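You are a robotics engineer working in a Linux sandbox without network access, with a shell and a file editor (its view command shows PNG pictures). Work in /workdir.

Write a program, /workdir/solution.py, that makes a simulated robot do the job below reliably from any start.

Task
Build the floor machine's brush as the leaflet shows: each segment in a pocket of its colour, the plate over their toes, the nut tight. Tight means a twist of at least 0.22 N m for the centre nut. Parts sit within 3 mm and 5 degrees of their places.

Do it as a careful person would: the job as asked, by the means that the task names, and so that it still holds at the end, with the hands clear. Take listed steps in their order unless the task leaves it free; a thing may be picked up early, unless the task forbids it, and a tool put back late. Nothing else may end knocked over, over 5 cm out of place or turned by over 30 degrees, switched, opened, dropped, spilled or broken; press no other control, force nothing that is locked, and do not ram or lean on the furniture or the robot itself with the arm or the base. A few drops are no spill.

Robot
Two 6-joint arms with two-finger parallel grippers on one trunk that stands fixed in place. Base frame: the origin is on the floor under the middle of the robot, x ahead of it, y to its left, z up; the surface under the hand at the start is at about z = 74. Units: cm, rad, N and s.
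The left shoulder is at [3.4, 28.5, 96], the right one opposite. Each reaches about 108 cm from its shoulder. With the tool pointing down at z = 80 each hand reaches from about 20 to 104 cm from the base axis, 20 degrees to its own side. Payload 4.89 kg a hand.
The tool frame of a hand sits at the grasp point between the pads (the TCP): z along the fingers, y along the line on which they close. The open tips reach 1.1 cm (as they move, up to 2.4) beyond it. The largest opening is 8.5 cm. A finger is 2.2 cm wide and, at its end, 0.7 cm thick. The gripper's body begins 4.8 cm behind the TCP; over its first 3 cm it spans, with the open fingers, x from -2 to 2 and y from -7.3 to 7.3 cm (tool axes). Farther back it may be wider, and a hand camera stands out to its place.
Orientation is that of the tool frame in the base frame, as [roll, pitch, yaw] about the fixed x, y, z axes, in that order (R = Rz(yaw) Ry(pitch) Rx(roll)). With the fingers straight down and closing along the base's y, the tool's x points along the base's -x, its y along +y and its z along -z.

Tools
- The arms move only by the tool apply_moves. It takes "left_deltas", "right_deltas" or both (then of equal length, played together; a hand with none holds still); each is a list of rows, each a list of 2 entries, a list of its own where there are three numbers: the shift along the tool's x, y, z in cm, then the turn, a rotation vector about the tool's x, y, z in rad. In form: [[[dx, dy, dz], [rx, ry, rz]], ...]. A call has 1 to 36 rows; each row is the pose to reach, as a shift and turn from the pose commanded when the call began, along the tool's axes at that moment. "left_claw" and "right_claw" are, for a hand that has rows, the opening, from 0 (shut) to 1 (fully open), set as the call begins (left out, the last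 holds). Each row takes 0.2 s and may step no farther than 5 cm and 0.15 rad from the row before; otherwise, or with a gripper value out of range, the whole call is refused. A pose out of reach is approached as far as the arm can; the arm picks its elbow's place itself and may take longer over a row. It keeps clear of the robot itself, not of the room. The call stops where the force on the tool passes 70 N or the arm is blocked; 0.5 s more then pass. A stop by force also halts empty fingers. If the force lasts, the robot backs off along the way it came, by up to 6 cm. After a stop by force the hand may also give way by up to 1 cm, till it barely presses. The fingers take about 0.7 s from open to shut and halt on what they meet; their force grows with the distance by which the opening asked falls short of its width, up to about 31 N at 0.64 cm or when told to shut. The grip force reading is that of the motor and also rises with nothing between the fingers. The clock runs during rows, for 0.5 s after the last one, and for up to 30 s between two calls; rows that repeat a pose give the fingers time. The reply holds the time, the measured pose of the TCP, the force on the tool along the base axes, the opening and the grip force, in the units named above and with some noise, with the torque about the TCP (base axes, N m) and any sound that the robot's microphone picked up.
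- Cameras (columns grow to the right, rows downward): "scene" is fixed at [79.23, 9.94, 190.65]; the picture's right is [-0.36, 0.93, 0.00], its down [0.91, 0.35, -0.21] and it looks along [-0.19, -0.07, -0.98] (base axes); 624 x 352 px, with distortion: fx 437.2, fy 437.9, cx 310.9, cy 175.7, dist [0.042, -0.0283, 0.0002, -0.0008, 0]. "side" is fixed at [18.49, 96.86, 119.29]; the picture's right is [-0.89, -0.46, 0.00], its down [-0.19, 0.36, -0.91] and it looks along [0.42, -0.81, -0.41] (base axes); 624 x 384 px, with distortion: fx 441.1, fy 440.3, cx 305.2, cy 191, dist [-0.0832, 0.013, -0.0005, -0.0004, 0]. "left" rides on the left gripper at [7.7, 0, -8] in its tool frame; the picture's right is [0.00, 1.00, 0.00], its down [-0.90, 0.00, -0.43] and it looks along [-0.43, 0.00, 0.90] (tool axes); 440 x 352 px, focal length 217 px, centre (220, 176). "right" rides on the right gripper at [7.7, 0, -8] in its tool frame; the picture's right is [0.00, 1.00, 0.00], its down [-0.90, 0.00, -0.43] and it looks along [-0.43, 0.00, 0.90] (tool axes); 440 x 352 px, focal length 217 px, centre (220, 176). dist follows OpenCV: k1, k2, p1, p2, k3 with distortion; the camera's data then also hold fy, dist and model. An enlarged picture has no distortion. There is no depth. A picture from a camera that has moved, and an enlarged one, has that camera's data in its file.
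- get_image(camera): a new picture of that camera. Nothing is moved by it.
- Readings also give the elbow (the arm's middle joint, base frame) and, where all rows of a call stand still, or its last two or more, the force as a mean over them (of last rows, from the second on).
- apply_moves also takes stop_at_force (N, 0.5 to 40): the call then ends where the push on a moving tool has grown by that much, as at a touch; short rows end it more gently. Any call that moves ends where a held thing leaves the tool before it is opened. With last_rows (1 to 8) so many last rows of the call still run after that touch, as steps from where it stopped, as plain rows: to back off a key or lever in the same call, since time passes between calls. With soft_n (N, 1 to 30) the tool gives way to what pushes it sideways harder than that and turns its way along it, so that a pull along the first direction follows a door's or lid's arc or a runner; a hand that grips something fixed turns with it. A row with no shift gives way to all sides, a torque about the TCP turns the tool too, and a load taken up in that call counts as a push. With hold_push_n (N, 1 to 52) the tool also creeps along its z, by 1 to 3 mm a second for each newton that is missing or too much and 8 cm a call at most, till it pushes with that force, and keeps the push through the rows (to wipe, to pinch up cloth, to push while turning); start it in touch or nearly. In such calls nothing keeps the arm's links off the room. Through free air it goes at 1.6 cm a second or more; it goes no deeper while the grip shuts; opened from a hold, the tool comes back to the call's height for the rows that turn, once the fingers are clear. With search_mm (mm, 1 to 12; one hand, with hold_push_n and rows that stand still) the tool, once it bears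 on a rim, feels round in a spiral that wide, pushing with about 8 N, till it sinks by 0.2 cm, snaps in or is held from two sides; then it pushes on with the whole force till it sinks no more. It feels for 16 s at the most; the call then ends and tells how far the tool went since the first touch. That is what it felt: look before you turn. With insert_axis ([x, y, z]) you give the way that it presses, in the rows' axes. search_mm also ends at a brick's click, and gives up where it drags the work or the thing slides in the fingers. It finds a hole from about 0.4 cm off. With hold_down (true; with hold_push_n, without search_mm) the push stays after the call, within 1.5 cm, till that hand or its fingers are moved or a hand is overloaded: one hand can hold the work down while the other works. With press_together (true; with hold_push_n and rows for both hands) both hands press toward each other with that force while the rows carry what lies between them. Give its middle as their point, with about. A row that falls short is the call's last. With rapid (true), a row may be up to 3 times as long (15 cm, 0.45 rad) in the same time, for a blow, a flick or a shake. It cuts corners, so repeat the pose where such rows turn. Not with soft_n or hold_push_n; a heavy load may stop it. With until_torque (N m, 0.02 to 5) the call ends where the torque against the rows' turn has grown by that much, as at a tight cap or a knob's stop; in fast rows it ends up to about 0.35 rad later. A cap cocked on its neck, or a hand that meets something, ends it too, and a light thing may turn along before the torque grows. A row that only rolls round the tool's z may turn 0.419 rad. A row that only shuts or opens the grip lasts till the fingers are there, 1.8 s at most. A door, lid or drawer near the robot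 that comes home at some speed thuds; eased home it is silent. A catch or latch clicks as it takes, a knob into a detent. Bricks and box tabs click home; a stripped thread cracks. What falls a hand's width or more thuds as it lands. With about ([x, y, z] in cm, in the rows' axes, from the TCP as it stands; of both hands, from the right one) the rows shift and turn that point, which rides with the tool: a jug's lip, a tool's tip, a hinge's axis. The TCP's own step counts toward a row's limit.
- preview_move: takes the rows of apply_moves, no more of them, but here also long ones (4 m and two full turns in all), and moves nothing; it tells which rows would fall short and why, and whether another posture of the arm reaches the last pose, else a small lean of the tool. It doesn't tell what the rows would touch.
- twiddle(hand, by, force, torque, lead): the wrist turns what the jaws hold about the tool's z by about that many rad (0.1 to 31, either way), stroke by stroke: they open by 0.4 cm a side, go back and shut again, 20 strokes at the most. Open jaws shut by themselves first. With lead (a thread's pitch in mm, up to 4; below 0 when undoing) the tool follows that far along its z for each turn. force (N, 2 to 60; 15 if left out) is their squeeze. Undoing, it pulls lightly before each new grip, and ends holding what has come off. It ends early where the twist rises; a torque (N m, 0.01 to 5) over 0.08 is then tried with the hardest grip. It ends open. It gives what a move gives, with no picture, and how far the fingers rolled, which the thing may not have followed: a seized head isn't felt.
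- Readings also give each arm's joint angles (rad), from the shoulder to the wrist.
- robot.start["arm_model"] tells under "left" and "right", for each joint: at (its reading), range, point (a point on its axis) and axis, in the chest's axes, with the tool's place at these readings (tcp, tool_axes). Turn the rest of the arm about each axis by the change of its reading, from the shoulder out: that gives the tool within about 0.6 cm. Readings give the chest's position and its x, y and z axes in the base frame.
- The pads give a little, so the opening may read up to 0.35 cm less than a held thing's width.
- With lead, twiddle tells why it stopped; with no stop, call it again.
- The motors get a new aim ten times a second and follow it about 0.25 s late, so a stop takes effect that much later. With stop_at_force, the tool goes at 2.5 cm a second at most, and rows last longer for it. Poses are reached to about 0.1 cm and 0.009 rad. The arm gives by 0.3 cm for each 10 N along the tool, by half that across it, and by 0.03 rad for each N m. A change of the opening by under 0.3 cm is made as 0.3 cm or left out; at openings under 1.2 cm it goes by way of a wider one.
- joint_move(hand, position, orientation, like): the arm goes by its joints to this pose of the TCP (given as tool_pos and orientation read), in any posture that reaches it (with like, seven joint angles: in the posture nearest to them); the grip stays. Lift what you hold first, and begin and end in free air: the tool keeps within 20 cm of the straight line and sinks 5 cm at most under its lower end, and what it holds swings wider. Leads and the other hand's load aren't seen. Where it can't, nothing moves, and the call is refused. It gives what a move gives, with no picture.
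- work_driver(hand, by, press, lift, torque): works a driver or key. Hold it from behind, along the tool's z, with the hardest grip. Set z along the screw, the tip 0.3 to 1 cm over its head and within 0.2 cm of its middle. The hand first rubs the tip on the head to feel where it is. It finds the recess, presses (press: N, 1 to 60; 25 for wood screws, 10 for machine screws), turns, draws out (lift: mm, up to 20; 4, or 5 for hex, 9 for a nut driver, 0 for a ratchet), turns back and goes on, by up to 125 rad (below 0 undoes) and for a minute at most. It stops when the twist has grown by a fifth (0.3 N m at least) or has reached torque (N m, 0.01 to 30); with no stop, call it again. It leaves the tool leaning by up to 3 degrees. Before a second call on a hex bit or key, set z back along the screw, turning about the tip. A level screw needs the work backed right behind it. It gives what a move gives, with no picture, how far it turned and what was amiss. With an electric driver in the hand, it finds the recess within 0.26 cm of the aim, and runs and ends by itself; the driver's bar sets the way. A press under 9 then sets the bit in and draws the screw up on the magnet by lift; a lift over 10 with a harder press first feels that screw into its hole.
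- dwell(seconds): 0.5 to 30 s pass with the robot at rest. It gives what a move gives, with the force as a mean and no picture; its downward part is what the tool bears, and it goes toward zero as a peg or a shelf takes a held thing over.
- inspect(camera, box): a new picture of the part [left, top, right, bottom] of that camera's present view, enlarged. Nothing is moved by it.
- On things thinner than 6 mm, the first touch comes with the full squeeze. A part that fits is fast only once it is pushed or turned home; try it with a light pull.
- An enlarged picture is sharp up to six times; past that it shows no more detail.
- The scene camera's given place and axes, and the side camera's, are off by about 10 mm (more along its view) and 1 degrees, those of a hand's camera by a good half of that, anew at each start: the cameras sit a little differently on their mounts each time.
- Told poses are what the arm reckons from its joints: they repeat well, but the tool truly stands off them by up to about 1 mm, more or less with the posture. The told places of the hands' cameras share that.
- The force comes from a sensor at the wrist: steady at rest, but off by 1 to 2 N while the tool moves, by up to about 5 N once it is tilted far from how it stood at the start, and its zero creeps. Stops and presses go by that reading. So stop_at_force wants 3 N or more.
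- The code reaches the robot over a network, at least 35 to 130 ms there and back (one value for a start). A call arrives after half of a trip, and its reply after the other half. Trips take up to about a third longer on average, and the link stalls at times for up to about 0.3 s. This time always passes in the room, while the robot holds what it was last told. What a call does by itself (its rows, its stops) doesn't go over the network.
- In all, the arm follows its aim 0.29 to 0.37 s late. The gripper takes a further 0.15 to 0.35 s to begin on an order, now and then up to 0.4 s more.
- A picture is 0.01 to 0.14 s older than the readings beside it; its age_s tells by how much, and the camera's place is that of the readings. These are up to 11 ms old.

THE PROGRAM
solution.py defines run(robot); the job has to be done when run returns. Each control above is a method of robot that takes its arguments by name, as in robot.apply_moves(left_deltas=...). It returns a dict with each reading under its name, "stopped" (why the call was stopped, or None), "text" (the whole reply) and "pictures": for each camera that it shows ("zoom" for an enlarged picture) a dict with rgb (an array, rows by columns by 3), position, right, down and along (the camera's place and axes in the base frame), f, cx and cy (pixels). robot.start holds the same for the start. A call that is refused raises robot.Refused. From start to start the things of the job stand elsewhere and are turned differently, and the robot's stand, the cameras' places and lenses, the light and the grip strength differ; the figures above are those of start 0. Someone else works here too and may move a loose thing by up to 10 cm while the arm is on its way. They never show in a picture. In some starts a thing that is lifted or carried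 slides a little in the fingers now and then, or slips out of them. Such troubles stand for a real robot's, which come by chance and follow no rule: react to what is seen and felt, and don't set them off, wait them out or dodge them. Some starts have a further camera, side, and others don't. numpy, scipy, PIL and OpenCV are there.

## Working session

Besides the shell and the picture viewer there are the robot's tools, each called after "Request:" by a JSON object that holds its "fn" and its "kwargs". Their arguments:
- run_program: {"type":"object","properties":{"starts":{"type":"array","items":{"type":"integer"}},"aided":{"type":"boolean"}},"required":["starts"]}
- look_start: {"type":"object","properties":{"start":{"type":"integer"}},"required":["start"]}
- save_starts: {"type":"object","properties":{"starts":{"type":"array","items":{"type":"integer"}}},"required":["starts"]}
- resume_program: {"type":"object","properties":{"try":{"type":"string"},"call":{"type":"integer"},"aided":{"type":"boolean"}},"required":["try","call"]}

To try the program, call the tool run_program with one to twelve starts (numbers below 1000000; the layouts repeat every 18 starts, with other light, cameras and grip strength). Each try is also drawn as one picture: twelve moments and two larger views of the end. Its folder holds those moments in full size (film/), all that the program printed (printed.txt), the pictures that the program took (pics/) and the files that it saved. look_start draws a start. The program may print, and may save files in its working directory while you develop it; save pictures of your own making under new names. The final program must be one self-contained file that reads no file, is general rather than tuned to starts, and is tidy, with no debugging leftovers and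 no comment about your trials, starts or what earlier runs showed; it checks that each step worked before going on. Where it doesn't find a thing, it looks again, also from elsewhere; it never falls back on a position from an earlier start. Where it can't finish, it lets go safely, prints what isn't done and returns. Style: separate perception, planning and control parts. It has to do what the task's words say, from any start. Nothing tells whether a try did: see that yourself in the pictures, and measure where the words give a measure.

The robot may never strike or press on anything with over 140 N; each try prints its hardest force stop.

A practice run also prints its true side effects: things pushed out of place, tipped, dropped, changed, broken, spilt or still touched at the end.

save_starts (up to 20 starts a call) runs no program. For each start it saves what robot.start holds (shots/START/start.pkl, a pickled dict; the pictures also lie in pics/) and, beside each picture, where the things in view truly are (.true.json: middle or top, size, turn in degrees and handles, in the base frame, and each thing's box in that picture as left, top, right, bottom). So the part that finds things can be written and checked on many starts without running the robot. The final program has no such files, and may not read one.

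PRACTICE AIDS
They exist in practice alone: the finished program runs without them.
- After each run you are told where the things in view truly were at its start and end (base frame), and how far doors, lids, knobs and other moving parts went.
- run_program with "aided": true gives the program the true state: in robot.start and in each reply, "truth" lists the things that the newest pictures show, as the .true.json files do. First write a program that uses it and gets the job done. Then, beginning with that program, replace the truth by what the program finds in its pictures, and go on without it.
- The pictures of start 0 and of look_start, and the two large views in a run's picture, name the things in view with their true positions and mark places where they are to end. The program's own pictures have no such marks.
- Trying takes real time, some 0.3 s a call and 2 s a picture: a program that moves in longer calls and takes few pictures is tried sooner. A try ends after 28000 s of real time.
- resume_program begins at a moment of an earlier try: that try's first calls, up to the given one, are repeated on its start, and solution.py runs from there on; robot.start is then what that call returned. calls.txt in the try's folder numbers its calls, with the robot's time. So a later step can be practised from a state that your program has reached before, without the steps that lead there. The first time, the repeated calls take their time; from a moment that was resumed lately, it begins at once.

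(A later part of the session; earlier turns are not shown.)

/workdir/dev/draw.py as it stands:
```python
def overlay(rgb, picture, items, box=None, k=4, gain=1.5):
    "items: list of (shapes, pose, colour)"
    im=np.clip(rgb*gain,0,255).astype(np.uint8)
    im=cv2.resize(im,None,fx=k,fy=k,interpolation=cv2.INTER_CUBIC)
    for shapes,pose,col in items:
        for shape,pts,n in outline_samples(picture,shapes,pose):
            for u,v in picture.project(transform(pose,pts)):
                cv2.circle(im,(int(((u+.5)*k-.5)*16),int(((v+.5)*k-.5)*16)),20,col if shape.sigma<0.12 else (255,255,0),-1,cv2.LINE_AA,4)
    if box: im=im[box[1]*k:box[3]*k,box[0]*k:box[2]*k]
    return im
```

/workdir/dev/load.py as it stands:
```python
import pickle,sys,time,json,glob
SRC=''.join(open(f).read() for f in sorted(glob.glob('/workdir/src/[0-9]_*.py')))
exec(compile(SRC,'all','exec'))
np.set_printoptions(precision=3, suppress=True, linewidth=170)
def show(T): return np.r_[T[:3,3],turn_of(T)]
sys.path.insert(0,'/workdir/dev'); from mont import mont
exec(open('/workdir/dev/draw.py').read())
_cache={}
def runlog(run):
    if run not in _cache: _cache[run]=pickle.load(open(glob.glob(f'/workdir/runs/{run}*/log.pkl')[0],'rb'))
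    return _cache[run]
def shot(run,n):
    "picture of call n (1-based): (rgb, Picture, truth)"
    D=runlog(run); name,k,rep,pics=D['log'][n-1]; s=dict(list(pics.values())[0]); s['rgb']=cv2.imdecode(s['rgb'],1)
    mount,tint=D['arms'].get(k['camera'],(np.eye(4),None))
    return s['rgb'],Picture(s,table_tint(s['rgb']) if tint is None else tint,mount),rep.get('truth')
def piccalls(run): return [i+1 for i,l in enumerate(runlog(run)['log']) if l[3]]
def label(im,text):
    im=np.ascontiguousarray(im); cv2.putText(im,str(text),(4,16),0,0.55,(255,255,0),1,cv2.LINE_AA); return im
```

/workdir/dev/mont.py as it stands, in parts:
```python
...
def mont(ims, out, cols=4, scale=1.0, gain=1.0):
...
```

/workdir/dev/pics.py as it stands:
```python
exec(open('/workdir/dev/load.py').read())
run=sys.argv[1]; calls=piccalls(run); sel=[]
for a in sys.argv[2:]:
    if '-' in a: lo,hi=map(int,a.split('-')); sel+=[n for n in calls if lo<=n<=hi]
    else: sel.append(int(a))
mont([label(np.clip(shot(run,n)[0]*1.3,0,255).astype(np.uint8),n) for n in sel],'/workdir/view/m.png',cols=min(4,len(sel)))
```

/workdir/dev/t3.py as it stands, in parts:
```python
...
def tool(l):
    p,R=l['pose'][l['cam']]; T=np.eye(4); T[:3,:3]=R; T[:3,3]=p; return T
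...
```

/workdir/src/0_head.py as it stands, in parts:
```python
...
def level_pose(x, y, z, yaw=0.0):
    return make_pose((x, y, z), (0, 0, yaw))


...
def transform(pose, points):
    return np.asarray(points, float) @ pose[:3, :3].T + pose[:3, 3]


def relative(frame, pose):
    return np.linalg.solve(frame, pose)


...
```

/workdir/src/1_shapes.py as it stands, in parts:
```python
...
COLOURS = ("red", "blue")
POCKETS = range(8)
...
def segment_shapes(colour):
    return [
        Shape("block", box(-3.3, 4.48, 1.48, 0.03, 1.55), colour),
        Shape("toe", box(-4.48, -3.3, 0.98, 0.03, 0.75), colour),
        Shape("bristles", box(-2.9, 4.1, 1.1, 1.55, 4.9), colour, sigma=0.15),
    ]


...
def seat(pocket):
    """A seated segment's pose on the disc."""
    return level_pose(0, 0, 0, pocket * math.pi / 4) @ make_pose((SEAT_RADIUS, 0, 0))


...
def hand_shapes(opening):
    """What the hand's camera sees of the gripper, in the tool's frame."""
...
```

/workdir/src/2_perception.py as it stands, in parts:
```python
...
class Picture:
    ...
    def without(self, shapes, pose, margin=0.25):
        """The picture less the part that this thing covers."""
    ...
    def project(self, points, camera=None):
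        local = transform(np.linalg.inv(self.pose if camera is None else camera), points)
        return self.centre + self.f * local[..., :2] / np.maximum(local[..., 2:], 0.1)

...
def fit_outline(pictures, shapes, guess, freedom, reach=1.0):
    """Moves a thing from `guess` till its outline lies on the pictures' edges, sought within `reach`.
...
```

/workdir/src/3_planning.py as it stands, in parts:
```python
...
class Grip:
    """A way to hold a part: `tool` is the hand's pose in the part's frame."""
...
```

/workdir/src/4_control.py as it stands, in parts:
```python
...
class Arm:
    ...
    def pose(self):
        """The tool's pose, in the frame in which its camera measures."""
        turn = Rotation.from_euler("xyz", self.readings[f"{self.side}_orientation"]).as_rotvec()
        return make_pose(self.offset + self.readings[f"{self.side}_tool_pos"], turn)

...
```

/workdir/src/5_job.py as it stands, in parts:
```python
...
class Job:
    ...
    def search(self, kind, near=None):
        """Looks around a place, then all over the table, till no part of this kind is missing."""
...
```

```bash
cd /workdir && python dev/pics.py 011_start3 40 43 55 58 106 108 110 112 && python - <<'E'
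exec(open('/workdir/dev/load.py').read())
D=runlog('011_start3')['log']
for n in (40,43,55,58,75,90):
    for t in D[n-1][2].get('truth',[]):
        if 'segment' in t['name']: print(n,{k:v for k,v in t.items() if k!='box'})
E
```

```text
40 {'name': 'brush segment', 'centre': [57.5, 11.5, 76.5], 'size': [9.0, 3.0, 5.1], 'yaw': -22.0, 'tilt': 0, 'foot_top_z': [74.0, 79.1]}
40 {'name': 'brush segment', 'centre': [51.4, 24.4, 76.5], 'size': [9.0, 3.0, 5.1], 'yaw': 48.0, 'tilt': 0, 'foot_top_z': [74.0, 79.1]}
40 {'name': 'brush segment', 'centre': [84.6, -41.2, 76.5], 'size': [9.0, 3.0, 5.1], 'yaw': 26.0, 'tilt': 0, 'foot_top_z': [74.0, 79.1]}
40 {'name': 'brush segment', 'centre': [62.8, 27.7, 76.5], 'size': [9.0, 3.0, 5.1], 'yaw': -117.0, 'tilt': 0, 'foot_top_z': [74.0, 79.1]}
40 {'name': 'brush segment', 'centre': [63.8, -28.4, 76.5], 'size': [9.0, 3.0, 5.1], 'yaw': 170.0, 'tilt': 0, 'foot_top_z': [74.0, 79.1]}
40 {'name': 'brush segment', 'centre': [70.8, -44.7, 76.5], 'size': [9.0, 3.0, 5.1], 'yaw': 90.0, 'tilt': 0, 'foot_top_z': [74.0, 79.1]}
40 {'name': 'brush segment', 'centre': [79.2, 36.7, 76.6], 'size': [9.0, 3.0, 5.1], 'yaw': -179.0, 'tilt': 0, 'foot_top_z': [74.0, 79.1]}
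40 {'name': 'brush segment', 'centre': [76.0, -61.4, 76.5], 'size': [9.0, 3.0, 5.1], 'yaw': 40.0, 'tilt': 0, 'foot_top_z': [74.0, 79.1]}
43 {'name': 'brush segment', 'centre': [57.5, 11.5, 76.5], 'size': [9.0, 3.0, 5.1], 'yaw': -22.0, 'tilt': 0, 'foot_top_z': [74.0, 79.1]}
43 {'name': 'brush segment', 'centre': [51.4, 24.4, 76.5], 'size': [9.0, 3.0, 5.1], 'yaw': 48.0, 'tilt': 0, 'foot_top_z': [74.0, 79.1]}
43 {'name': 'brush segment', 'centre': [84.6, -41.2, 76.5], 'size': [9.0, 3.0, 5.1], 'yaw': 26.0, 'tilt': 0, 'foot_top_z': [74.0, 79.1]}
43 {'name': 'brush segment', 'centre': [62.8, 27.7, 76.5], 'size': [9.0, 3.0, 5.1], 'yaw': -117.0, 'tilt': 0, 'foot_top_z': [74.0, 79.1]}
43 {'name': 'brush segment', 'centre': [63.8, -28.4, 76.5], 'size': [9.0, 3.0, 5.1], 'yaw': 170.0, 'tilt': 0, 'foot_top_z': [74.0, 79.1]}
43 {'name': 'brush segment', 'centre': [70.8, -44.7, 76.5], 'size': [9.0, 3.0, 5.1], 'yaw': 90.0, 'tilt': 0, 'foot_top_z': [74.0, 79.1]}
43 {'name': 'brush segment', 'centre': [63.3, -8.9, 85.1], 'size': [9.0, 3.0, 5.1], 'yaw': -180.0, 'tilt': 0, 'foot_top_z': [82.5, 87.6]}
43 {'name': 'brush segment', 'centre': [76.0, -61.4, 76.5], 'size': [9.0, 3.0, 5.1], 'yaw': 40.0, 'tilt': 0, 'foot_top_z': [74.0, 79.1]}
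55 {'name': 'brush segment', 'centre': [57.5, 11.6, 76.6], 'size': [9.0, 3.0, 5.1], 'yaw': -21.0, 'tilt': 0, 'foot_top_z': [74.0, 79.1]}
55 {'name': 'brush segment', 'centre': [51.4, 24.4, 76.5], 'size': [9.0, 3.0, 5.1], 'yaw': 48.0, 'tilt': 0, 'foot_top_z': [74.0, 79.1]}
55 {'name': 'brush segment', 'centre': [84.6, -41.2, 76.5], 'size': [9.0, 3.0, 5.1], 'yaw': 26.0, 'tilt': 0, 'foot_top_z': [74.0, 79.1]}
55 {'name': 'brush segment', 'centre': [62.8, 27.7, 76.5], 'size': [9.0, 3.0, 5.1], 'yaw': -117.0, 'tilt': 0, 'foot_top_z': [74.0, 79.1]}
55 {'name': 'brush segment', 'centre': [63.8, -28.4, 76.5], 'size': [9.0, 3.0, 5.1], 'yaw': 170.0, 'tilt': 0, 'foot_top_z': [74.0, 79.1]}
55 {'name': 'brush segment', 'centre': [70.8, -44.7, 76.5], 'size': [9.0, 3.0, 5.1], 'yaw': 90.0, 'tilt': 0, 'foot_top_z': [74.0, 79.1]}
55 {'name': 'brush segment', 'centre': [57.0, -8.9, 77.9], 'size': [9.0, 3.0, 5.1], 'yaw': -180.0, 'tilt': 0, 'foot_top_z': [75.4, 80.5]}
55 {'name': 'brush segment', 'centre': [76.0, -61.4, 76.5], 'size': [9.0, 3.0, 5.1], 'yaw': 40.0, 'tilt': 0, 'foot_top_z': [74.0, 79.1]}
58 {'name': 'brush segment', 'centre': [80.2, -8.2, 85.8], 'size': [9.0, 3.0, 5.1], 'yaw': 0.0, 'tilt': 7, 'foot_top_z': [82.8, 88.9]}
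58 {'name': 'brush segment', 'centre': [51.4, 24.4, 76.5], 'size': [9.0, 3.0, 5.1], 'yaw': 48.0, 'tilt': 0, 'foot_top_z': [74.0, 79.1]}
58 {'name': 'brush segment', 'centre': [84.6, -41.2, 76.5], 'size': [9.0, 3.0, 5.1], 'yaw': 26.0, 'tilt': 0, 'foot_top_z': [74.0, 79.1]}
58 {'name': 'brush segment', 'centre': [62.8, 27.7, 76.5], 'size': [9.0, 3.0, 5.1], 'yaw': -117.0, 'tilt': 0, 'foot_top_z': [74.0, 79.1]}
58 {'name': 'brush segment', 'centre': [63.8, -28.4, 76.5], 'size': [9.0, 3.0, 5.1], 'yaw': 170.0, 'tilt': 0, 'foot_top_z': [74.0, 79.1]}
58 {'name': 'brush segment', 'centre': [70.8, -44.7, 76.5], 'size': [9.0, 3.0, 5.1], 'yaw': 90.0, 'tilt': 0, 'foot_top_z': [74.0, 79.1]}
58 {'name': 'brush segment', 'centre': [57.0, -8.9, 77.9], 'size': [9.0, 3.0, 5.1], 'yaw': -180.0, 'tilt': 0, 'foot_top_z': [75.4, 80.5]}
58 {'name': 'brush segment', 'centre': [76.0, -61.4, 76.5], 'size': [9.0, 3.0, 5.1], 'yaw': 40.0, 'tilt': 0, 'foot_top_z': [74.0, 79.1]}
75 {'name': 'brush segment', 'centre': [74.0, -8.9, 78.3], 'size': [9.0, 3.0, 5.1], 'yaw': 0.0, 'tilt': 5, 'foot_top_z': [75.4, 81.2]}
75 {'name': 'brush segment', 'centre': [51.4, 24.4, 76.5], 'size': [9.0, 3.0, 5.1], 'yaw': 48.0, 'tilt': 0, 'foot_top_z': [74.0, 79.1]}
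75 {'name': 'brush segment', 'centre': [65.4, -24.6, 85.2], 'size': [9.0, 3.0, 5.1], 'yaw': -90.0, 'tilt': 0, 'foot_top_z': [82.6, 87.8]}
75 {'name': 'brush segment', 'centre': [62.8, 27.7, 76.5], 'size': [9.0, 3.0, 5.1], 'yaw': -117.0, 'tilt': 0, 'foot_top_z': [74.0, 79.1]}
75 {'name': 'brush segment', 'centre': [63.8, -28.4, 76.5], 'size': [9.0, 3.0, 5.1], 'yaw': 170.0, 'tilt': 0, 'foot_top_z': [74.0, 79.1]}
75 {'name': 'brush segment', 'centre': [70.8, -44.7, 76.5], 'size': [9.0, 3.0, 5.1], 'yaw': 90.0, 'tilt': 0, 'foot_top_z': [74.0, 79.1]}
75 {'name': 'brush segment', 'centre': [57.0, -8.9, 77.9], 'size': [9.0, 3.0, 5.1], 'yaw': -180.0, 'tilt': 0, 'foot_top_z': [75.4, 80.5]}
75 {'name': 'brush segment', 'centre': [76.0, -61.4, 76.5], 'size': [9.0, 3.0, 5.1], 'yaw': 40.0, 'tilt': 0, 'foot_top_z': [74.0, 79.1]}
90 {'name': 'brush segment', 'centre': [74.0, -8.9, 78.3], 'size': [9.0, 3.0, 5.1], 'yaw': 0.0, 'tilt': 5, 'foot_top_z': [75.4, 81.2]}
90 {'name': 'brush segment', 'centre': [51.4, 24.4, 76.5], 'size': [9.0, 3.0, 5.1], 'yaw': 48.0, 'tilt': 0, 'foot_top_z': [74.0, 79.1]}
90 {'name': 'brush segment', 'centre': [65.5, -17.5, 77.9], 'size': [9.0, 3.0, 5.1], 'yaw': -90.0, 'tilt': 0, 'foot_top_z': [75.4, 80.5]}
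90 {'name': 'brush segment', 'centre': [62.8, 27.7, 76.5], 'size': [9.0, 3.0, 5.1], 'yaw': -117.0, 'tilt': 0, 'foot_top_z': [74.0, 79.1]}
90 {'name': 'brush segment', 'centre': [65.4, -6.7, 85.2], 'size': [9.0, 3.0, 5.1], 'yaw': 90.0, 'tilt': 0, 'foot_top_z': [82.7, 87.8]}
90 {'name': 'brush segment', 'centre': [70.8, -44.7, 76.5], 'size': [9.0, 3.0, 5.1], 'yaw': 90.0, 'tilt': 0, 'foot_top_z': [74.0, 79.1]}
90 {'name': 'brush segment', 'centre': [57.0, -8.9, 77.9], 'size': [9.0, 3.0, 5.1], 'yaw': -180.0, 'tilt': 0, 'foot_top_z': [75.4, 80.5]}
90 {'name': 'brush segment', 'centre': [76.0, -61.4, 76.5], 'size': [9.0, 3.0, 5.1], 'yaw': 40.0, 'tilt': 0, 'foot_top_z': [74.0, 79.1]}
```

View /workdir/view/m.png

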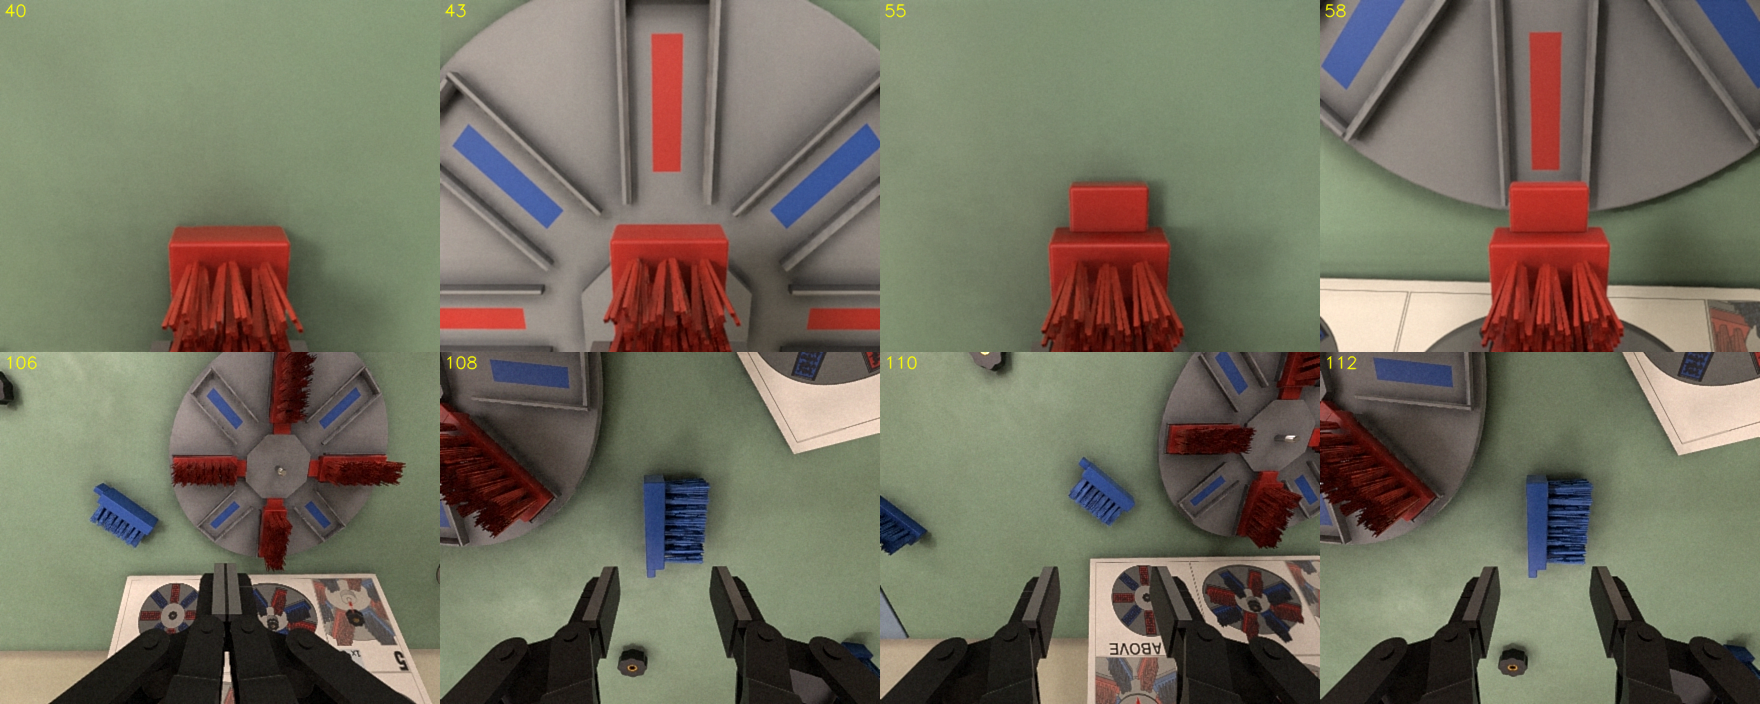

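```bash
cd /workdir && for r in runs/010_* runs/011_*; do echo "=== $r: $(grep -E 'lowered' $r/trace.txt | awk '{printf "%s ", $4}')"; done; for r in runs/010_* runs/011_*; do grep -E "twiddle" $r/trace.txt | head -4 | awk -v r=$r '{printf "%s ", $16} END {print r}'; done; for s in 6 7 8 9 11; do grep -E "held|home" runs/011_start$s/trace.txt | tail -3 | cut -c1-120; done
```

```text
=== runs/010_start0: 0.0 -0.0 0.03 0.02 -0.01 -0.02 0.0 0.0 0.14 0.06 
=== runs/010_start1: 0.04 -0.01 0.04 0.01 -0.01 -0.0 0.01 0.0 0.15 0.06 
=== runs/010_start2: -0.0 0.06 0.66 -0.01 0.01 0.57 0.01 0.65 
=== runs/010_start4: 0.37 0.03 -0.0 -0.0 0.02 0.61 0.06 0.04 1.71 0.07 
=== runs/011_start10: -0.02 0.01 
=== runs/011_start11: 0.01 -0.01 -0.01 -0.0 0.04 0.01 0.02 0.02 1.61 0.05 
=== runs/011_start3: 0.22 0.49 0.03 -0.02 
=== runs/011_start5: -0.01 0.01 0.02 
=== runs/011_start6: 0.01 -0.01 0.03 0.03 0.03 -0.03 0.01 -0.03 1.59 0.05 
=== runs/011_start7: 0.06 0.02 0.01 0.0 -0.01 -0.0 -0.0 -0.01 1.59 0.07 
=== runs/011_start8: 0.03 -0.01 -0.03 -0.01 0.0 -0.01 -0.03 -0.0 0.01 0.07 
=== runs/011_start9: 0.01 0.0 -0.02 -0.02 -0.0 0.03 0.01 0.03 1.6 0.08 
81.04] 80.68] 80.66] runs/010_start0
80.9] 80.67] 80.64] runs/010_start1
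runs/010_start2
80.96] 80.7] 80.7] 80.7] runs/010_start4
runs/011_start10
80.99] 80.8] 80.84] 80.85] runs/011_start11
runs/011_start3
runs/011_start5
81.26] 81.11] 81.13] 81.16] runs/011_start6
81.01] 80.74] 80.65] 80.65] runs/011_start7
80.94] 80.6] 80.58] 80.59] runs/011_start8
81.0] 80.71] 80.76] 80.78] runs/011_start9
[188 390s] held [ 0 -3  0  0  0  0] 1.0 (68.35,-43.72,73.99,-0.2) ([68.3, -43.8, 74.8], 68.0, 0)
[191 395s] held [0 0 0 0 0 0] 1.0 (54.71,-13.34,91.03,22.3) ([54.6, -13.4, 91.9], 90.0, 1)
[196 403s] home True [ 0.04 -0.01  0.05]
[185 378s] held [-5 -2  0  0  0  0] 1.0 (87.46,-35.54,73.93,0.1) ([87.6, -35.4, 74.8], 161.0, 0)
[188 383s] held [0 0 0 0 0 0] 1.0 (77.79,-9.09,91.21,0.1) ([77.9, -9.0, 92.1], 161.0, 0)
[193 391s] home True [0.04 0.03 0.07]
[195 392s] held [-1  0  0  0  0  0] 1.0 (84.35,-22.70,73.97,-0.0) ([84.2, -22.8, 74.8], -91.0, 0)
[198 398s] held [0 0 0 0 0 0] 1.0 (58.41,5.94,91.31,22.7) ([58.3, 5.8, 92.1], -68.0, 0)
[203 406s] home True [-0.03  0.    0.07]
[194 387s] held [-4 -1  0  0  0  0] 0.84 (50.33,-31.34,74.03,-0.2) ([50.3, -31.3, 74.8], 35.0, 0)
[199 401s] held [7 2 0 0 0 0] 1.0 (48.60,-7.06,91.26,-22.3) ([48.6, -7.0, 92.0], 21.0, 0)
[204 408s] home True [-0.02 -0.05  0.08]
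[200 430s] held [-2  0  0  0  0  0] 1.0 (51.19,-48.39,73.99,0.2) ([51.1, -48.4, 74.8], 172.0, 0)
[205 445s] held [0 0 0 0 0 0] 0.94 (62.65,-21.64,91.13,-22.3) ([62.5, -21.7, 91.9], 149.0, 0)
[210 452s] home True [-0.04  0.    0.05]
```

```bash
cd /workdir && python - <<'E'
exec(open('/workdir/dev/load.py').read())
ims=[]
r='011_start7'
print(piccalls(r))
calls=piccalls(r)
for n in calls[-8:]:
    ims.append(label(np.clip(shot(r,n)[0]*1.3,0,255).astype(np.uint8),n))
mont(ims,'view/m.png',cols=4)
E
```

```text
[2, 4, 6, 8, 11, 13, 15, 17, 19, 21, 24, 26, 28, 30, 32, 34, 36, 40, 43, 51, 55, 58, 67, 71, 74, 82, 86, 89, 98, 102, 106, 114, 118, 121, 130, 134, 137, 145, 149, 153, 161, 165, 168, 169, 181, 185, 188, 189]
```

View /workdir/view/m.png

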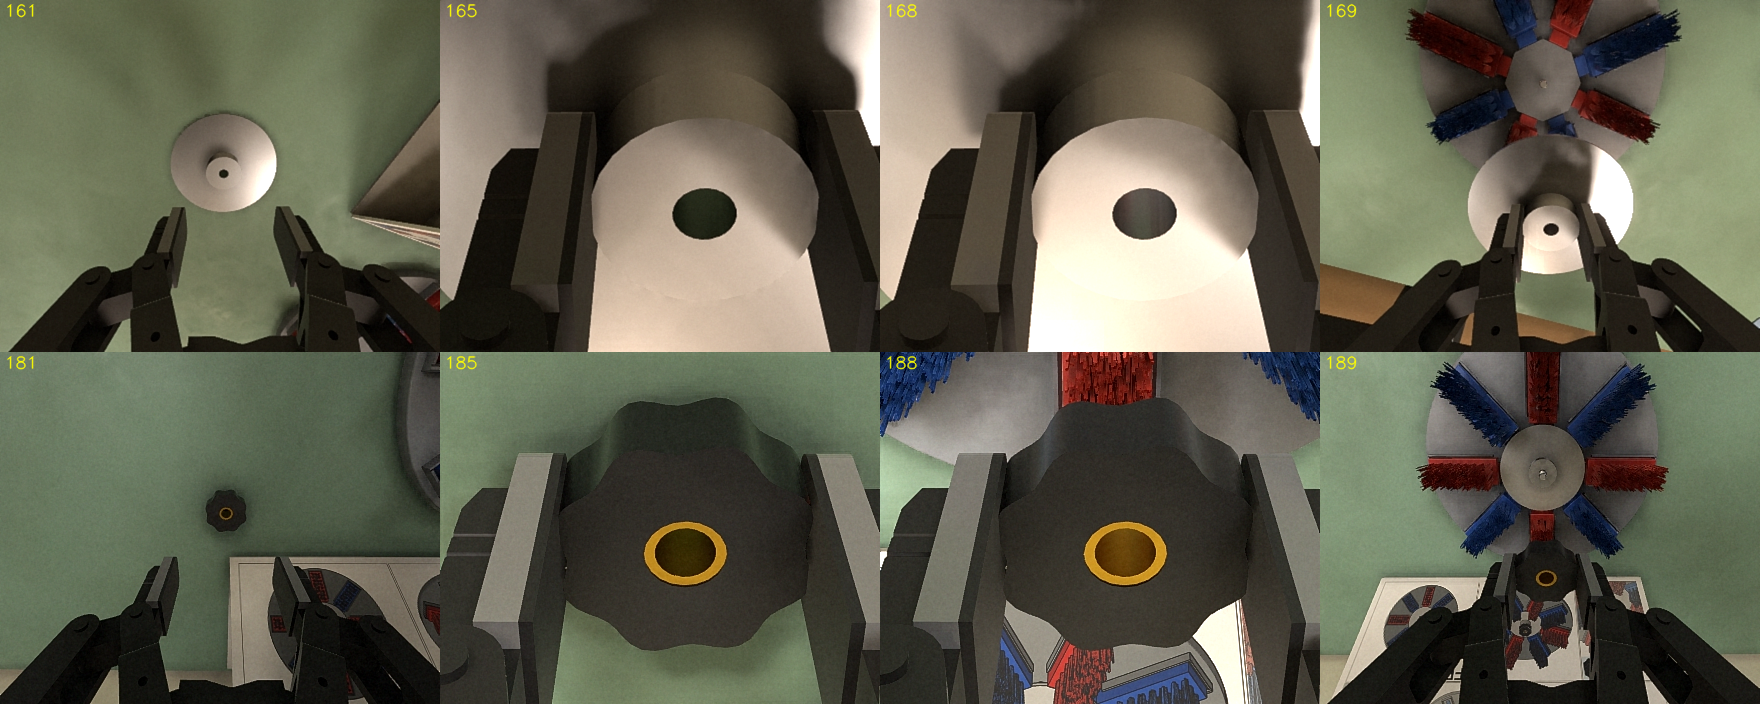

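```bash
cd /workdir && grep -v _claw runs/010_start2/trace.txt | grep -B4 -A4 -E "lowered 0.(5|6)" | cut -c1-190; grep -v _claw runs/010_start4/trace.txt | grep -B4 -A5 -E "lowered (0.(3|6)|1)" | cut -c1-190;  grep -v _claw runs/011_start7/trace.txt | grep -B3 -A5 -E "lowered 1" | cut -c1-190
```

```text
[73 134s] held [ 8 -2  0  0  0  0] 1.0 (61.37,-21.87,74.02,170.6) ([61.2, -22.0, 76.6], 171.0, 0)
[76 140s] held [1 1 0 0 0 0] 1.0 (77.31,2.65,82.78,91.9) ([77.2, 2.5, 85.3], 92.0, 0)
[76 140s] disc True (77.26,0.51,75.42,2.1) ([77.1, 0.4, 76.5], -88.0, 0)
[80 146s]    apply_moves {'stop_at_force': 7} [76.87, 9.47, 79.37] w 3.0 F [-1.2, -1.2, 0.6] stopped in row 9 (right hand): force 
[80 146s] lowered 0.66
[81 164s]    apply_moves {'hold_push_n': 9, 'search_mm': 3} [77.02, 9.14, 78.68] w 3.0 F [0.6, 4.2, 7.1]  
[81 164s] home True [-0.3  -0.21 -0.03]
[84 173s] PICK red (100.09,26.74,74.02,-112.9) left pocket 0 relay 0 -0.12 0.22 115.7
[86 177s] seen [('red', '(99.64,26.25,74.02,-111.6)', 1.66, ([99.5, 26.2, 76.5], -111.0, 0))]
--
[135 282s] held [11  1  0  0  0  0] 0.97 (86.96,34.82,74.02,-137.1) ([87.0, 34.9, 76.6], -137.0, 0)
[138 287s] held [-11   0   0   0   0   0] 1.0 (66.36,-11.12,82.72,-133.7) ([66.3, -11.1, 85.3], -134.0, 0)
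[138 287s] disc True (77.26,0.25,75.42,1.5) ([77.2, 0.2, 76.5], -89.0, 0)
[142 294s]    apply_moves {'stop_at_force': 7} [70.97, -6.28, 79.24] w 3.0 F [-0.6, -0.2, -0.1] stopped in row 9 (left hand): force 
[142 294s] lowered 0.57
[143 311s]    apply_moves {'hold_push_n': 9, 'search_mm': 3} [71.05, -6.05, 78.59] w 3.0 F [-1.2, 3.9, 7.4]  
[143 311s] home True [-0.22 -0.12 -0.08]
[146 320s] PICK blue (82.25,-37.08,74.02,-11.1) right pocket 7  3.14 0 0 0.9
[148 324s] seen [('blue', '(82.12,-37.10,74.02,-11.5)', 1.71, ([82.0, -37.3, 76.5], -12.0, 0))]
--
[178 385s] held [-12   5   0   0   0   0] 0.99 (94.86,-39.00,74.02,77.7) ([94.8, -39.2, 76.6], 77.0, 0)
[181 390s] held [-2  0  0  0  0  0] 0.99 (85.64,10.20,84.24,47.0) ([85.0, 9.7, 86.7], 47.0, 15)
[181 390s] disc True (77.35,0.77,75.42,1.3) ([77.2, 0.6, 76.5], -88.0, 0)
[185 397s]    apply_moves {'stop_at_force': 7} [83.5, 7.09, 79.4] w 3.0 F [-1.3, -0.9, 1.2] stopped in row 9 (right hand): force 
[185 397s] lowered 0.65
[186 400s]    apply_moves {'hold_push_n': 9, 'search_mm': 3} [83.49, 7.1, 78.78] w 3.0 F [-1.5, -0.1, 2.6] stopped in row 12 (right hand): it sank and bears again, or is held from two sides;
[186 400s] home True [-0.01 -0.    0.03]
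[189 409s] PICK plate (70.45,23.11,74.02,0.0) left pocket None  0.39 0 0 1.8
[192 415s] SEARCH plate
[41 76s] held [10  0  0  0  0  0] 0.99 (82.93,45.35,73.95,-78.1) ([82.8, 45.4, 76.6], -78.0, 0)
[44 82s] held [-11   0   0   0   0   0] 0.97 (90.40,6.42,83.42,0.0) ([90.0, 6.5, 86.0], 0.0, 7)
[44 82s] disc True (75.59,6.08,75.35,-0.1) ([75.5, 6.0, 76.5], -90.0, 0)
[48 90s]    apply_moves {'stop_at_force': 7} [84.59, 5.96, 79.0] w 2.99 F [0.4, 0.1, 0.0] stopped in row 12 (left hand): force 
[48 90s] lowered 0.37
[49 107s]    apply_moves {'hold_push_n': 9, 'search_mm': 3} [84.57, 6.0, 78.63] w 2.99 F [-0.5, 5.2, 6.5]  
[49 107s] home True [ 0.23 -0.01 -0.02]
[51 112s] PICK red (67.65,41.43,73.95,53.0) left pocket 2  3.14 -0.24 0 11.4
[53 115s] seen [('red', '(67.19,45.49,73.95,-34.5)', 1.64, ([67.0, 45.4, 76.5], -34.0, 0))]
[53 115s] SETBACK it is not where it was
--
[122 261s] held [10  1  0  0  0  0] 0.99 (81.00,-30.16,73.95,96.1) ([81.0, -30.4, 76.6], 96.0, 0)
[125 267s] held [-9 -1  0  0  0  0] 1.0 (64.59,17.34,82.58,135.0) ([64.5, 17.2, 85.2], 135.0, 0)
[125 267s] disc True (75.62,6.14,75.35,-0.2) ([75.6, 6.0, 76.5], -90.0, 0)
[129 274s]    apply_moves {'stop_at_force': 7} [69.26, 12.44, 79.2] w 2.99 F [-0.1, 0.5, 0.5] stopped in row 9 (right hand): force 
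[129 274s] lowered 0.61
[130 292s]    apply_moves {'hold_push_n': 9, 'search_mm': 3} [69.18, 12.47, 78.56] w 2.99 F [1.6, 5.3, 6.1]  
[130 292s] home True [-0.01 -0.03 -0.01]
[133 301s] PICK blue (95.14,45.06,73.95,-155.4) left pocket 5  0 0 0 0.8
[135 305s] seen [('blue', '(94.13,44.96,73.95,-153.6)', 1.7, ([94.0, 44.9, 76.5], -154.0, 0))]
[139 314s] held [ 7 -2  0  0  0  0] 1.0 (94.07,44.95,73.95,-153.8) ([94.0, 44.9, 76.6], -154.0, 0)
--
[199 444s] held [-7 -5  0  0  0  0] 1.0 (84.68,28.61,73.95,-0.1) ([84.6, 28.6, 74.8], 114.0, 0)
[202 448s] held [0 0 0 0 0 0] 1.0 (69.25,3.21,91.56,-0.0) ([69.1, 3.2, 92.4], 114.0, 0)
[203 448s] disc True (75.73,5.89,75.35,-0.9) ([75.5, 5.9, 76.5], -91.0, 0)
[207 458s]    apply_moves {'stop_at_force': 7} [75.73, 5.89, 80.73] w 3.2 F [-0.2, -0.6, -1.5] stopped in row 16 (left hand): force 
[207 458s] lowered 1.71
[208 462s]    apply_moves {'hold_push_n': 9, 'search_mm': 3} [75.75, 5.91, 79.11] w 3.2 F [-0.4, -0.2, -1.2] stopped in row 20 (left hand): it sank and bears again, or is held from two sides
[208 462s] home True [0.04 0.   0.09]
[212 474s] PICK nut (99.96,-21.01,73.95,0.0) right pocket None relay 3.93 -0.24 0 108.0
[214 478s] seen [('nut', '(100.07,-20.97,73.95,0.0)', 1.71, ([100.1, -21.1, 74.8], -179.0, 0))]
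[221 500s]    apply_moves {'stop_at_force': 4} [91.6, -27.55, 76.9] w 3.82 F [0.8, 1.3, 1.6] stopped in row 21 (right hand): force 
[168 338s] held [0 0 0 0 0 0] 1.0 (69.18,-11.84,91.52,0.5) ([69.2, -11.8, 92.4], -131.0, 0)
[169 338s] disc True (75.47,-9.08,75.33,0.1) ([75.5, -9.0, 76.5], -90.0, 0)
[173 347s]    apply_moves {'stop_at_force': 7} [75.59, -9.05, 80.57] w 3.16 F [0.8, 0.6, -1.9] stopped in row 17 (left hand): force 
[173 347s] lowered 1.59
[174 349s]    apply_moves {'stop_at_force': 14} [75.62, -9.04, 80.43] w 3.16 F [0.4, 0.1, -1.8] stopped in row 8 (left hand): force 
[175 355s]    apply_moves {'hold_push_n': 9, 'search_mm': 3} [75.4, -8.95, 78.83] w 3.16 F [0.0, 0.4, -1.2] stopped in row 20 (left hand): it sank and bears again, or is held from two sides;
[175 355s] home True [-0.16  0.11 -0.15]
[179 366s] PICK nut (88.13,-35.68,73.93,0.0) right pocket None  3.14 0 0 2.3
[181 370s] seen [('nut', '(87.53,-35.51,73.93,0.0)', 2.11, ([87.6, -35.4, 74.8], 161.0, 0))]
```

```bash
cd /workdir && cat > dev/t_pocket.py <<'E'
exec(open('/workdir/dev/load.py').read())
ims=[]
for run,n in (('011_start3',43),('011_start3',58),('011_start3',75),('011_start7',43),('011_start7',58),('011_start7',74)):
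    rgb,p,truth=shot(run,n)
    import re
    line=[l for l in open(f'runs/{run}/trace.txt') if l.startswith(f'[{n} ') and 'disc True' in l][0]
    x,y,z,a=map(float,re.search(r'\(([^)]*)\)',line).group(1).split(','))
    disc=level_pose(x,y,z,math.radians(a))
    k=max(POCKETS,key=lambda k:-np.linalg.norm(p.project(transform(disc@seat(k),[1,0,0]))-[220,110]))
    F=disc@level_pose(0,0,0,k*math.pi/4)
    u,v=np.meshgrid(np.arange(2,15,0.02),np.arange(-2.6,2.6,0.02))
    pix=p.project(transform(F,np.dstack([u,v,np.full_like(u,0.8)])))
    im=np.clip(cv2.remap(rgb,pix.astype(np.float32),None,cv2.INTER_CUBIC)*1.5,0,255).astype(np.uint8)
    for r in (4,13): im[:40,int((r-2)/0.02)]=(255,255,0); im[110:150,int((r-2)/0.02)]=(255,255,0)
    for s in (-1.5,1.5): im[int((s+2.6)/0.02),250:300]=(255,255,0)
    print(p.pose[:3,3]-F[:3,3], relative(F,p.pose)[:3,3])
    ims.append(im)
mont(ims,'view/m.png',cols=2,scale=1.4)
E
python dev/t_pocket.py
```

```text
[-9.939 -0.145 19.155] [ 9.939  0.128 19.155]
[ 7.285  1.292 18.992] [ 7.287  1.279 18.992]
[-0.412 -8.573 17.895] [ 8.572 -0.442 17.895]
[-10.484  -0.583  18.962] [10.485  0.565 18.962]
[-0.627 10.7   18.955] [10.7    0.627 18.955]
[ 6.249 -1.109 18.723] [ 6.249 -1.109 18.723]
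```

View /workdir/view/m.png

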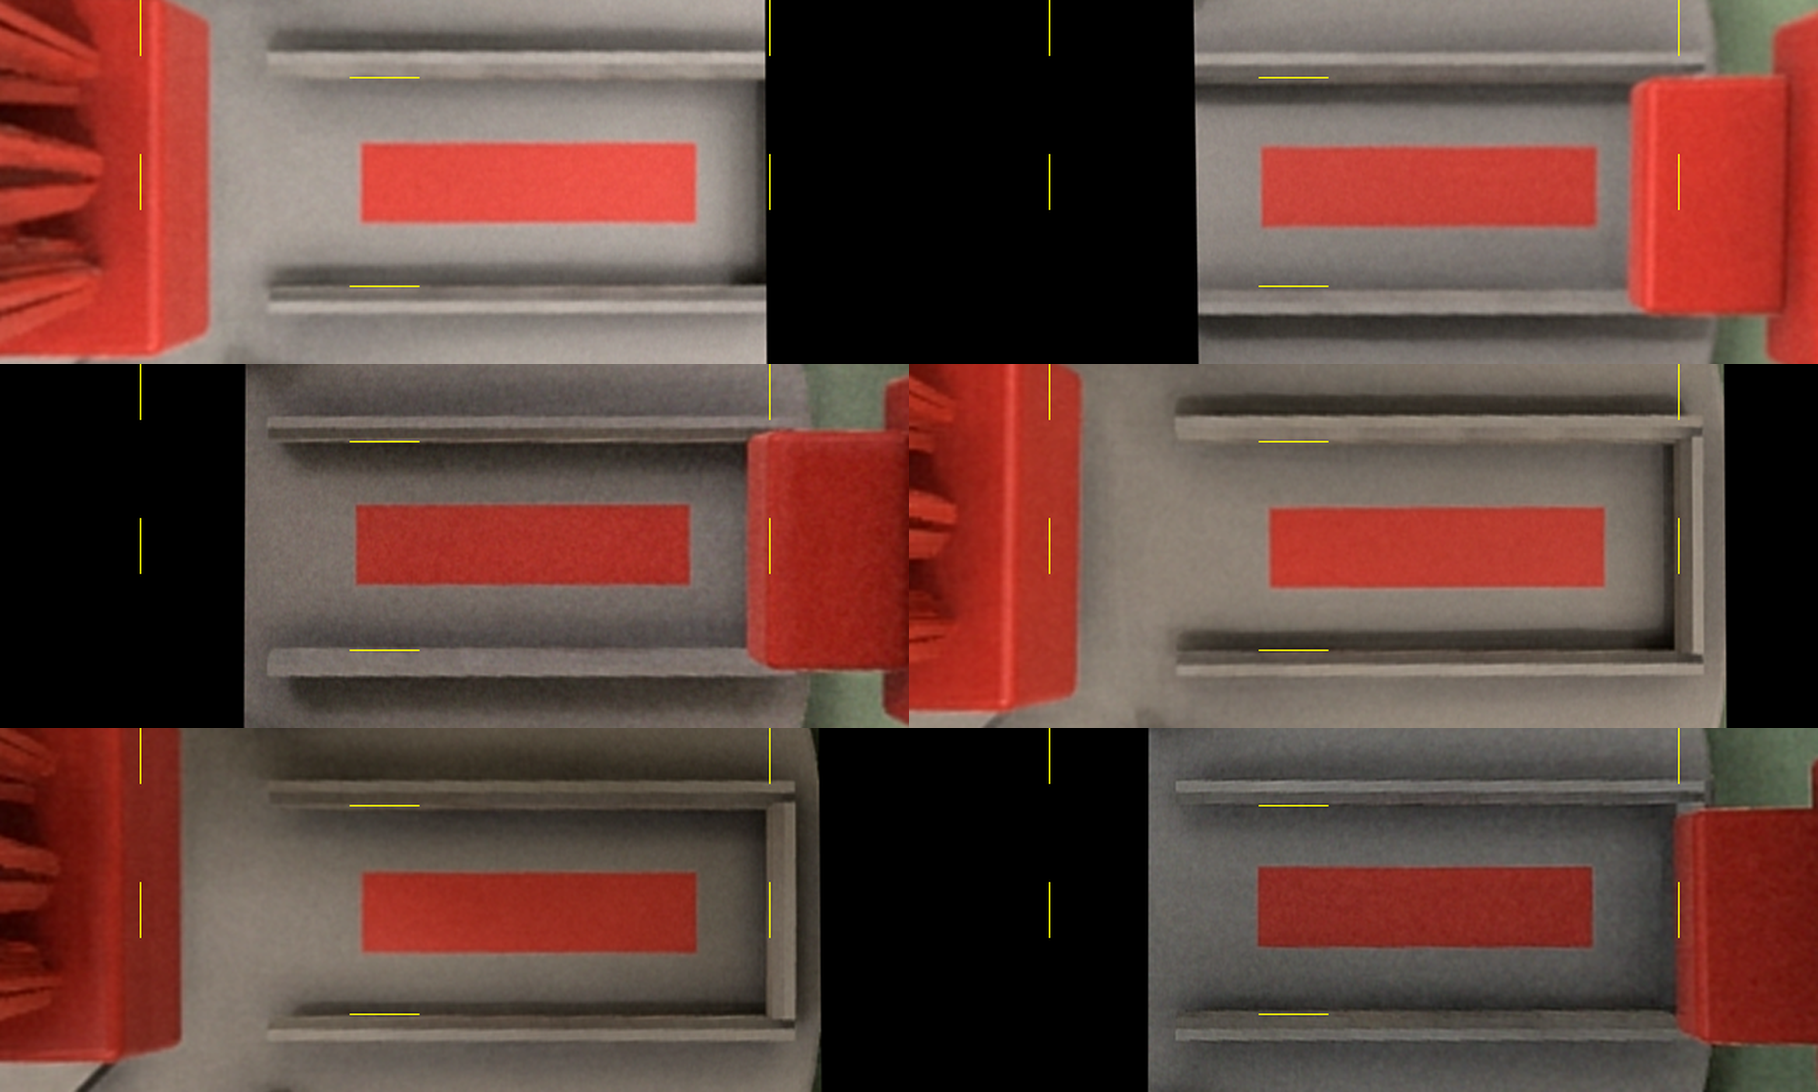

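```bash
cd /workdir && cat > dev/t_slide.py <<'E'
exec(open('/workdir/dev/load.py').read())
import re
for run in sys.argv[1:]:
    lines=[l for l in open(f'runs/{run}/trace.txt') if '_claw' not in l]
    D=runlog(run)['log']
    ref=None
    for l in lines:
        n=int(l[1:].split()[0])
        if 'PICK' in l:
            w=l.split(); kind=w[3]; heading,pitch,roll=map(float,w[-4:-1]); ref=None
        if ' held [' in l and kind in COLOURS:
            rgb,p,truth=shot(run,n); side=D[n-1][1]['camera']
            p=p.without(hand_shapes(3.0),p.tool,0.1)
            g=Grip(kind,0 if heading==0 else math.pi,pitch,0)
            guess=p.tool@np.linalg.inv(g.tool)
            sh=segment_shapes(kind)
            f=fit_outline([p],sh[:2],guess,(1,0.3,0.5,0,0.0,0.0),0.5) if 0 else fit_outline([p],sh,guess,(1,0.3,0.5,0,0.1,0.0),0.5)
            f2=fit_outline([p],sh,guess,(1,0.3,0.5,0,0.0,0.0),0.5)
            t=min([t for t in truth if 'segment' in t['name']],key=lambda t:np.linalg.norm(transform(guess,[0,0,2.55])-t['centre']))
            rel=transform(np.linalg.inv(guess),t['centre'])-[0,0,2.55]
            tilt=math.degrees(math.acos(guess[2,2]))
            print(run,n,kind,round(heading),pitch,'fit',(100*show(relative(guess,f.pose))[[0,1,2,4]]).round().astype(int),(100*show(relative(guess,f2.pose))[[0,1,2]]).round().astype(int),'true',(100*rel).round().astype(int),round(t['tilt']-tilt))
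        if 'lowered' in l and kind in COLOURS: print('      ',l.strip())
E
python dev/t_slide.py 011_start3 011_start5 011_start9 010_start2 010_start4 | cut -c1-150
```

```text
011_start3 40 red 0 0.0 fit [20 -2 -5 -5] [18 -2 12] true [ 5 -2  4] 0
011_start3 43 red 0 0.0 fit [ 20  -2 -37  -6] [ 17  -2 -15] true [  7  -4 -19] 0
       [47 84s] lowered 0.22
011_start3 55 red 3 0.0 fit [-16   2  -2   6] [-13   2  14] true [-1  6  4] 0
011_start3 58 red 3 0.0 fit [-25   2 -19  11] [-18   2  13] true [ 2 -4 -4] 0
       [62 110s] lowered 0.49
011_start3 72 red 3 0.0 fit [ 1  2 -5  4] [3 2 5] true [12 10  8] 0
011_start3 75 red 3 0.0 fit [ -2   1 -23   8] [2 1 1] true [-5  8  3] 0
       [79 148s] lowered 0.03
011_start3 87 red 0 0.0 fit [  7   0 -18  -4] [ 5  0 -3] true [  7 -10  -8] 0
011_start3 90 red 0 0.0 fit [  7   0 -19  -4] [ 5  0 -6] true [13 -5 -2] 0
       [94 178s] lowered -0.02
011_start3 102 blue 0 0.0 fit [ 10   1 -22  -5] [ 8  1 -6] true [12 -9 -1] 0
011_start5 40 red 3 0.0 fit [-10   0  -7   5] [-7  0  5] true [-1  2  3] 0
011_start5 43 red 3 0.0 fit [-10   0 -17   6] [-8  0  0] true [-1 -6 -8] 0
       [47 82s] lowered -0.01
011_start5 55 red 0 0.0 fit [  6   0 -18  -5] [4 0 0] true [-5 -2  5] 0
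011_start5 58 red 0 0.0 fit [  6   1 -25  -5] [ 4  1 -7] true [ 7 -7  4] 1
       [62 112s] lowered 0.01
011_start5 72 red 0 0.0 fit [15 -1 -2 -4] [14 -1 13] true [ 2 11 -1] 0
011_start5 75 red 0 0.0 fit [14  0 -4 -3] [12  0  8] true [  5 -16   2] 1
       [79 147s] lowered 0.02
011_start5 87 red 0 0.0 fit [  9  -1 -11  -5] [ 7 -1  7] true [25 -2  1] 0
011_start5 90 red 0 0.0 fit [11 -1 -9 -4] [ 9 -1  7] true [21 -6 -9] 0
011_start9 40 red 3 0.0 fit [ 2 -1 -5  4] [ 4 -1  7] true [ 11  -3 -12] 0
011_start9 43 red 3 0.0 fit [ -2  -1 -20   8] [ 3 -1  1] true [13 -2 -3] 0
       [47 84s] lowered 0.01
011_start9 55 red 3 0.0 fit [-1  1 -1  4] [ 1  1 12] true [ 2  8 -8] 0
011_start9 58 red 3 0.0 fit [ -3   0 -16   7] [0 0 5] true [10  3 -6] 1
       [62 112s] lowered 0.0
011_start9 71 red 0 0.0 fit [17  0 -6 -5] [15  0 12] true [ 6 -4 10] 0
011_start9 80 red 0 0.0 fit [ 15   0 -12  -4] [13  0  3] true [10 -3 -8] 0
011_start9 83 red 0 0.0 fit [ 16   0 -17  -5] [14  0 -1] true [ 6 -3  0] 0
       [87 165s] lowered -0.02
011_start9 95 red 0 0.0 fit [  7   0 -19  -4] [ 5  0 -5] true [12 -3 -5] 0
011_start9 98 red 0 0.0 fit [  8   0 -20  -4] [ 6  0 -5] true [  7  -8 -12] 0
       [102 193s] lowered -0.02
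011_start9 110 blue 3 0.0 fit [ 0  1 -6  4] [2 1 6] true [-6 14  4] 0
011_start9 113 blue 3 0.0 fit [  1   0 -21   6] [ 4  0 -4] true [-5  0  2] 0
       [117 221s] lowered -0.0
011_start9 125 blue 3 -0.12 fit [ 0 -1 -1 -1] [ 0 -1 -3] true [-1 11 -1] 0
011_start9 128 blue 3 -0.12 fit [  1  -1 -10   0] [  1  -1 -10] true [ 6 -8 -7] 0
       [132 251s] lowered 0.03
011_start9 141 blue 0 0.0 fit [ 14  -1 -10  -5] [12 -1  8] true [3 3 4] 0
011_start9 145 blue 0 0.0 fit [  7   1 -28  -5] [  5   1 -11] true [21  1  1] 1
       [149 291s] lowered 0.01
011_start9 157 blue 0 0.0 fit [12  2 -8 -4] [10  2  8] true [ 9 -7 -3] 0
011_start9 160 blue 0 0.0 fit [ 13   1 -21  -7] [10  0  4] true [-1 -1  4] 0
       [164 320s] lowered 0.03
010_start2 40 red 3 0.0 fit [-8  2  0  6] [-5  2 15] true [-3  3  8] 0
010_start2 44 red 3 0.0 fit [-10   2 -26   9] [-5  2  1] true [ 1 -4  1] 0
       [48 85s] lowered -0.0
010_start2 58 red 0 0.0 fit [12 -3 -3 -4] [11 -3 10] true [ 31 -12   0] 0
010_start2 61 red 0 0.0 fit [13 -3 -9 -4] [11 -3  5] true [ 28 -14   4] 0
       [65 119s] lowered 0.06
010_start2 73 red 0 0.0 fit [ 10  -2 -14  -3] [ 9 -2 -3] true [23 14 -1] 0
010_start2 76 red 0 0.0 fit [ 10  -1 -22  -4] [ 8 -1 -7] true [-3 11 -7] -1
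       [80 146s] lowered 0.66
010_start2 102 red 3 0.0 fit [ -8   2 -13   6] [-5  2  5] true [ 4  0 -7] 0
010_start2 106 red 3 0.0 fit [-10   2 -16   7] [-6  1  5] true [-9 -4  3] 1
       [110 232s] lowered -0.01
010_start2 118 blue 3 0.0 fit [-8  0  2  4] [-6  1 14] true [-4  4  8] 0
010_start2 121 blue 3 0.0 fit [ -8   0 -15   7] [-4  0  6] true [3 4 0] 0
       [125 260s] lowered 0.01
010_start2 135 blue 3 0.0 fit [  6   1 -25   9] [11  1  0] true [ 3 -4  3] 0
010_start2 138 blue 3 0.0 fit [ -2   1 -27   6] [ 1  1 -7] true [ 2 -4  3] 0
       [142 294s] lowered 0.57
010_start2 152 blue 3 0.0 fit [2 6 1 3] [3 6 9] true [ -4 -15  -3] 0
010_start2 155 blue 3 0.0 fit [ 4  6 -9  3] [5 6 1] true [  5 -14  -3] 0
       [159 344s] lowered 0.01
010_start2 178 blue 3 -0.12 fit [-13   5   0   1] [-12   5   1] true [-33   6   4] 0
010_start2 181 blue 3 -0.12 fit [-16   5 -19   5] [-12   5  -4] true [-32   1   4] 0
       [185 397s] lowered 0.65
010_start4 41 red 3 0.0 fit [  4   0 -12   7] [8 0 6] true [  2 -11   7] 0
010_start4 44 red 3 0.0 fit [ -6   0 -19   7] [-2  0  4] true [-13  -7   3] 0
       [48 90s] lowered 0.37
010_start4 59 red 0 0.0 fit [ 2 -4 -7 -3] [ 1 -4  5] true [-10  -7   9] 0
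010_start4 63 red 0 0.0 fit [  0  -4 -18  -4] [-2 -4 -5] true [6 5 8] 0
       [67 148s] lowered 0.03
010_start4 76 red 0 0.0 fit [  7  -1 -15  -4] [ 5 -1 -1] true [12 12 -5] 0
010_start4 79 red 0 0.0 fit [  7  -1 -20  -4] [ 5 -1 -4] true [ 20 -12   6] 0
       [83 182s] lowered -0.0
010_start4 91 red 0 0.0 fit [13 -2 -8 -3] [12 -2  3] true [13 19  2] 0
010_start4 94 red 0 0.0 fit [ 17  -2 -10  -4] [16 -2  5] true [25 19  9] 0
       [98 212s] lowered -0.0
010_start4 106 blue 3 0.0 fit [-7  3 -8  6] [-4  3  9] true [ 3 -4  5] 0
010_start4 109 blue 3 0.0 fit [-10   3 -14   6] [-8  3  4] true [ -3 -12   5] 0
       [113 242s] lowered 0.02
010_start4 122 blue 3 0.0 fit [  7   1 -13   5] [9 1 3] true [-15   3  10] 0
010_start4 125 blue 3 0.0 fit [ -1   0 -25   7] [ 2  0 -4] true [-2 17  7] 0
       [129 274s] lowered 0.61
010_start4 139 blue 0 0.0 fit [ 9 -2 -3 -5] [ 7 -2 14] true [14 -1 21] 0
010_start4 142 blue 0 0.0 fit [  8  -2 -11  -5] [ 6 -1  9] true [16 -5 19] 0
       [146 328s] lowered 0.06
010_start4 154 blue 0 0.0 fit [  0  -2 -12  -4] [-2 -2  1] true [-1 12  1] 0
010_start4 157 blue 0 0.0 fit [ -6  -2 -28  -3] [ -7  -2 -16] true [-8  4  3] 0
       [161 358s] lowered 0.04
```

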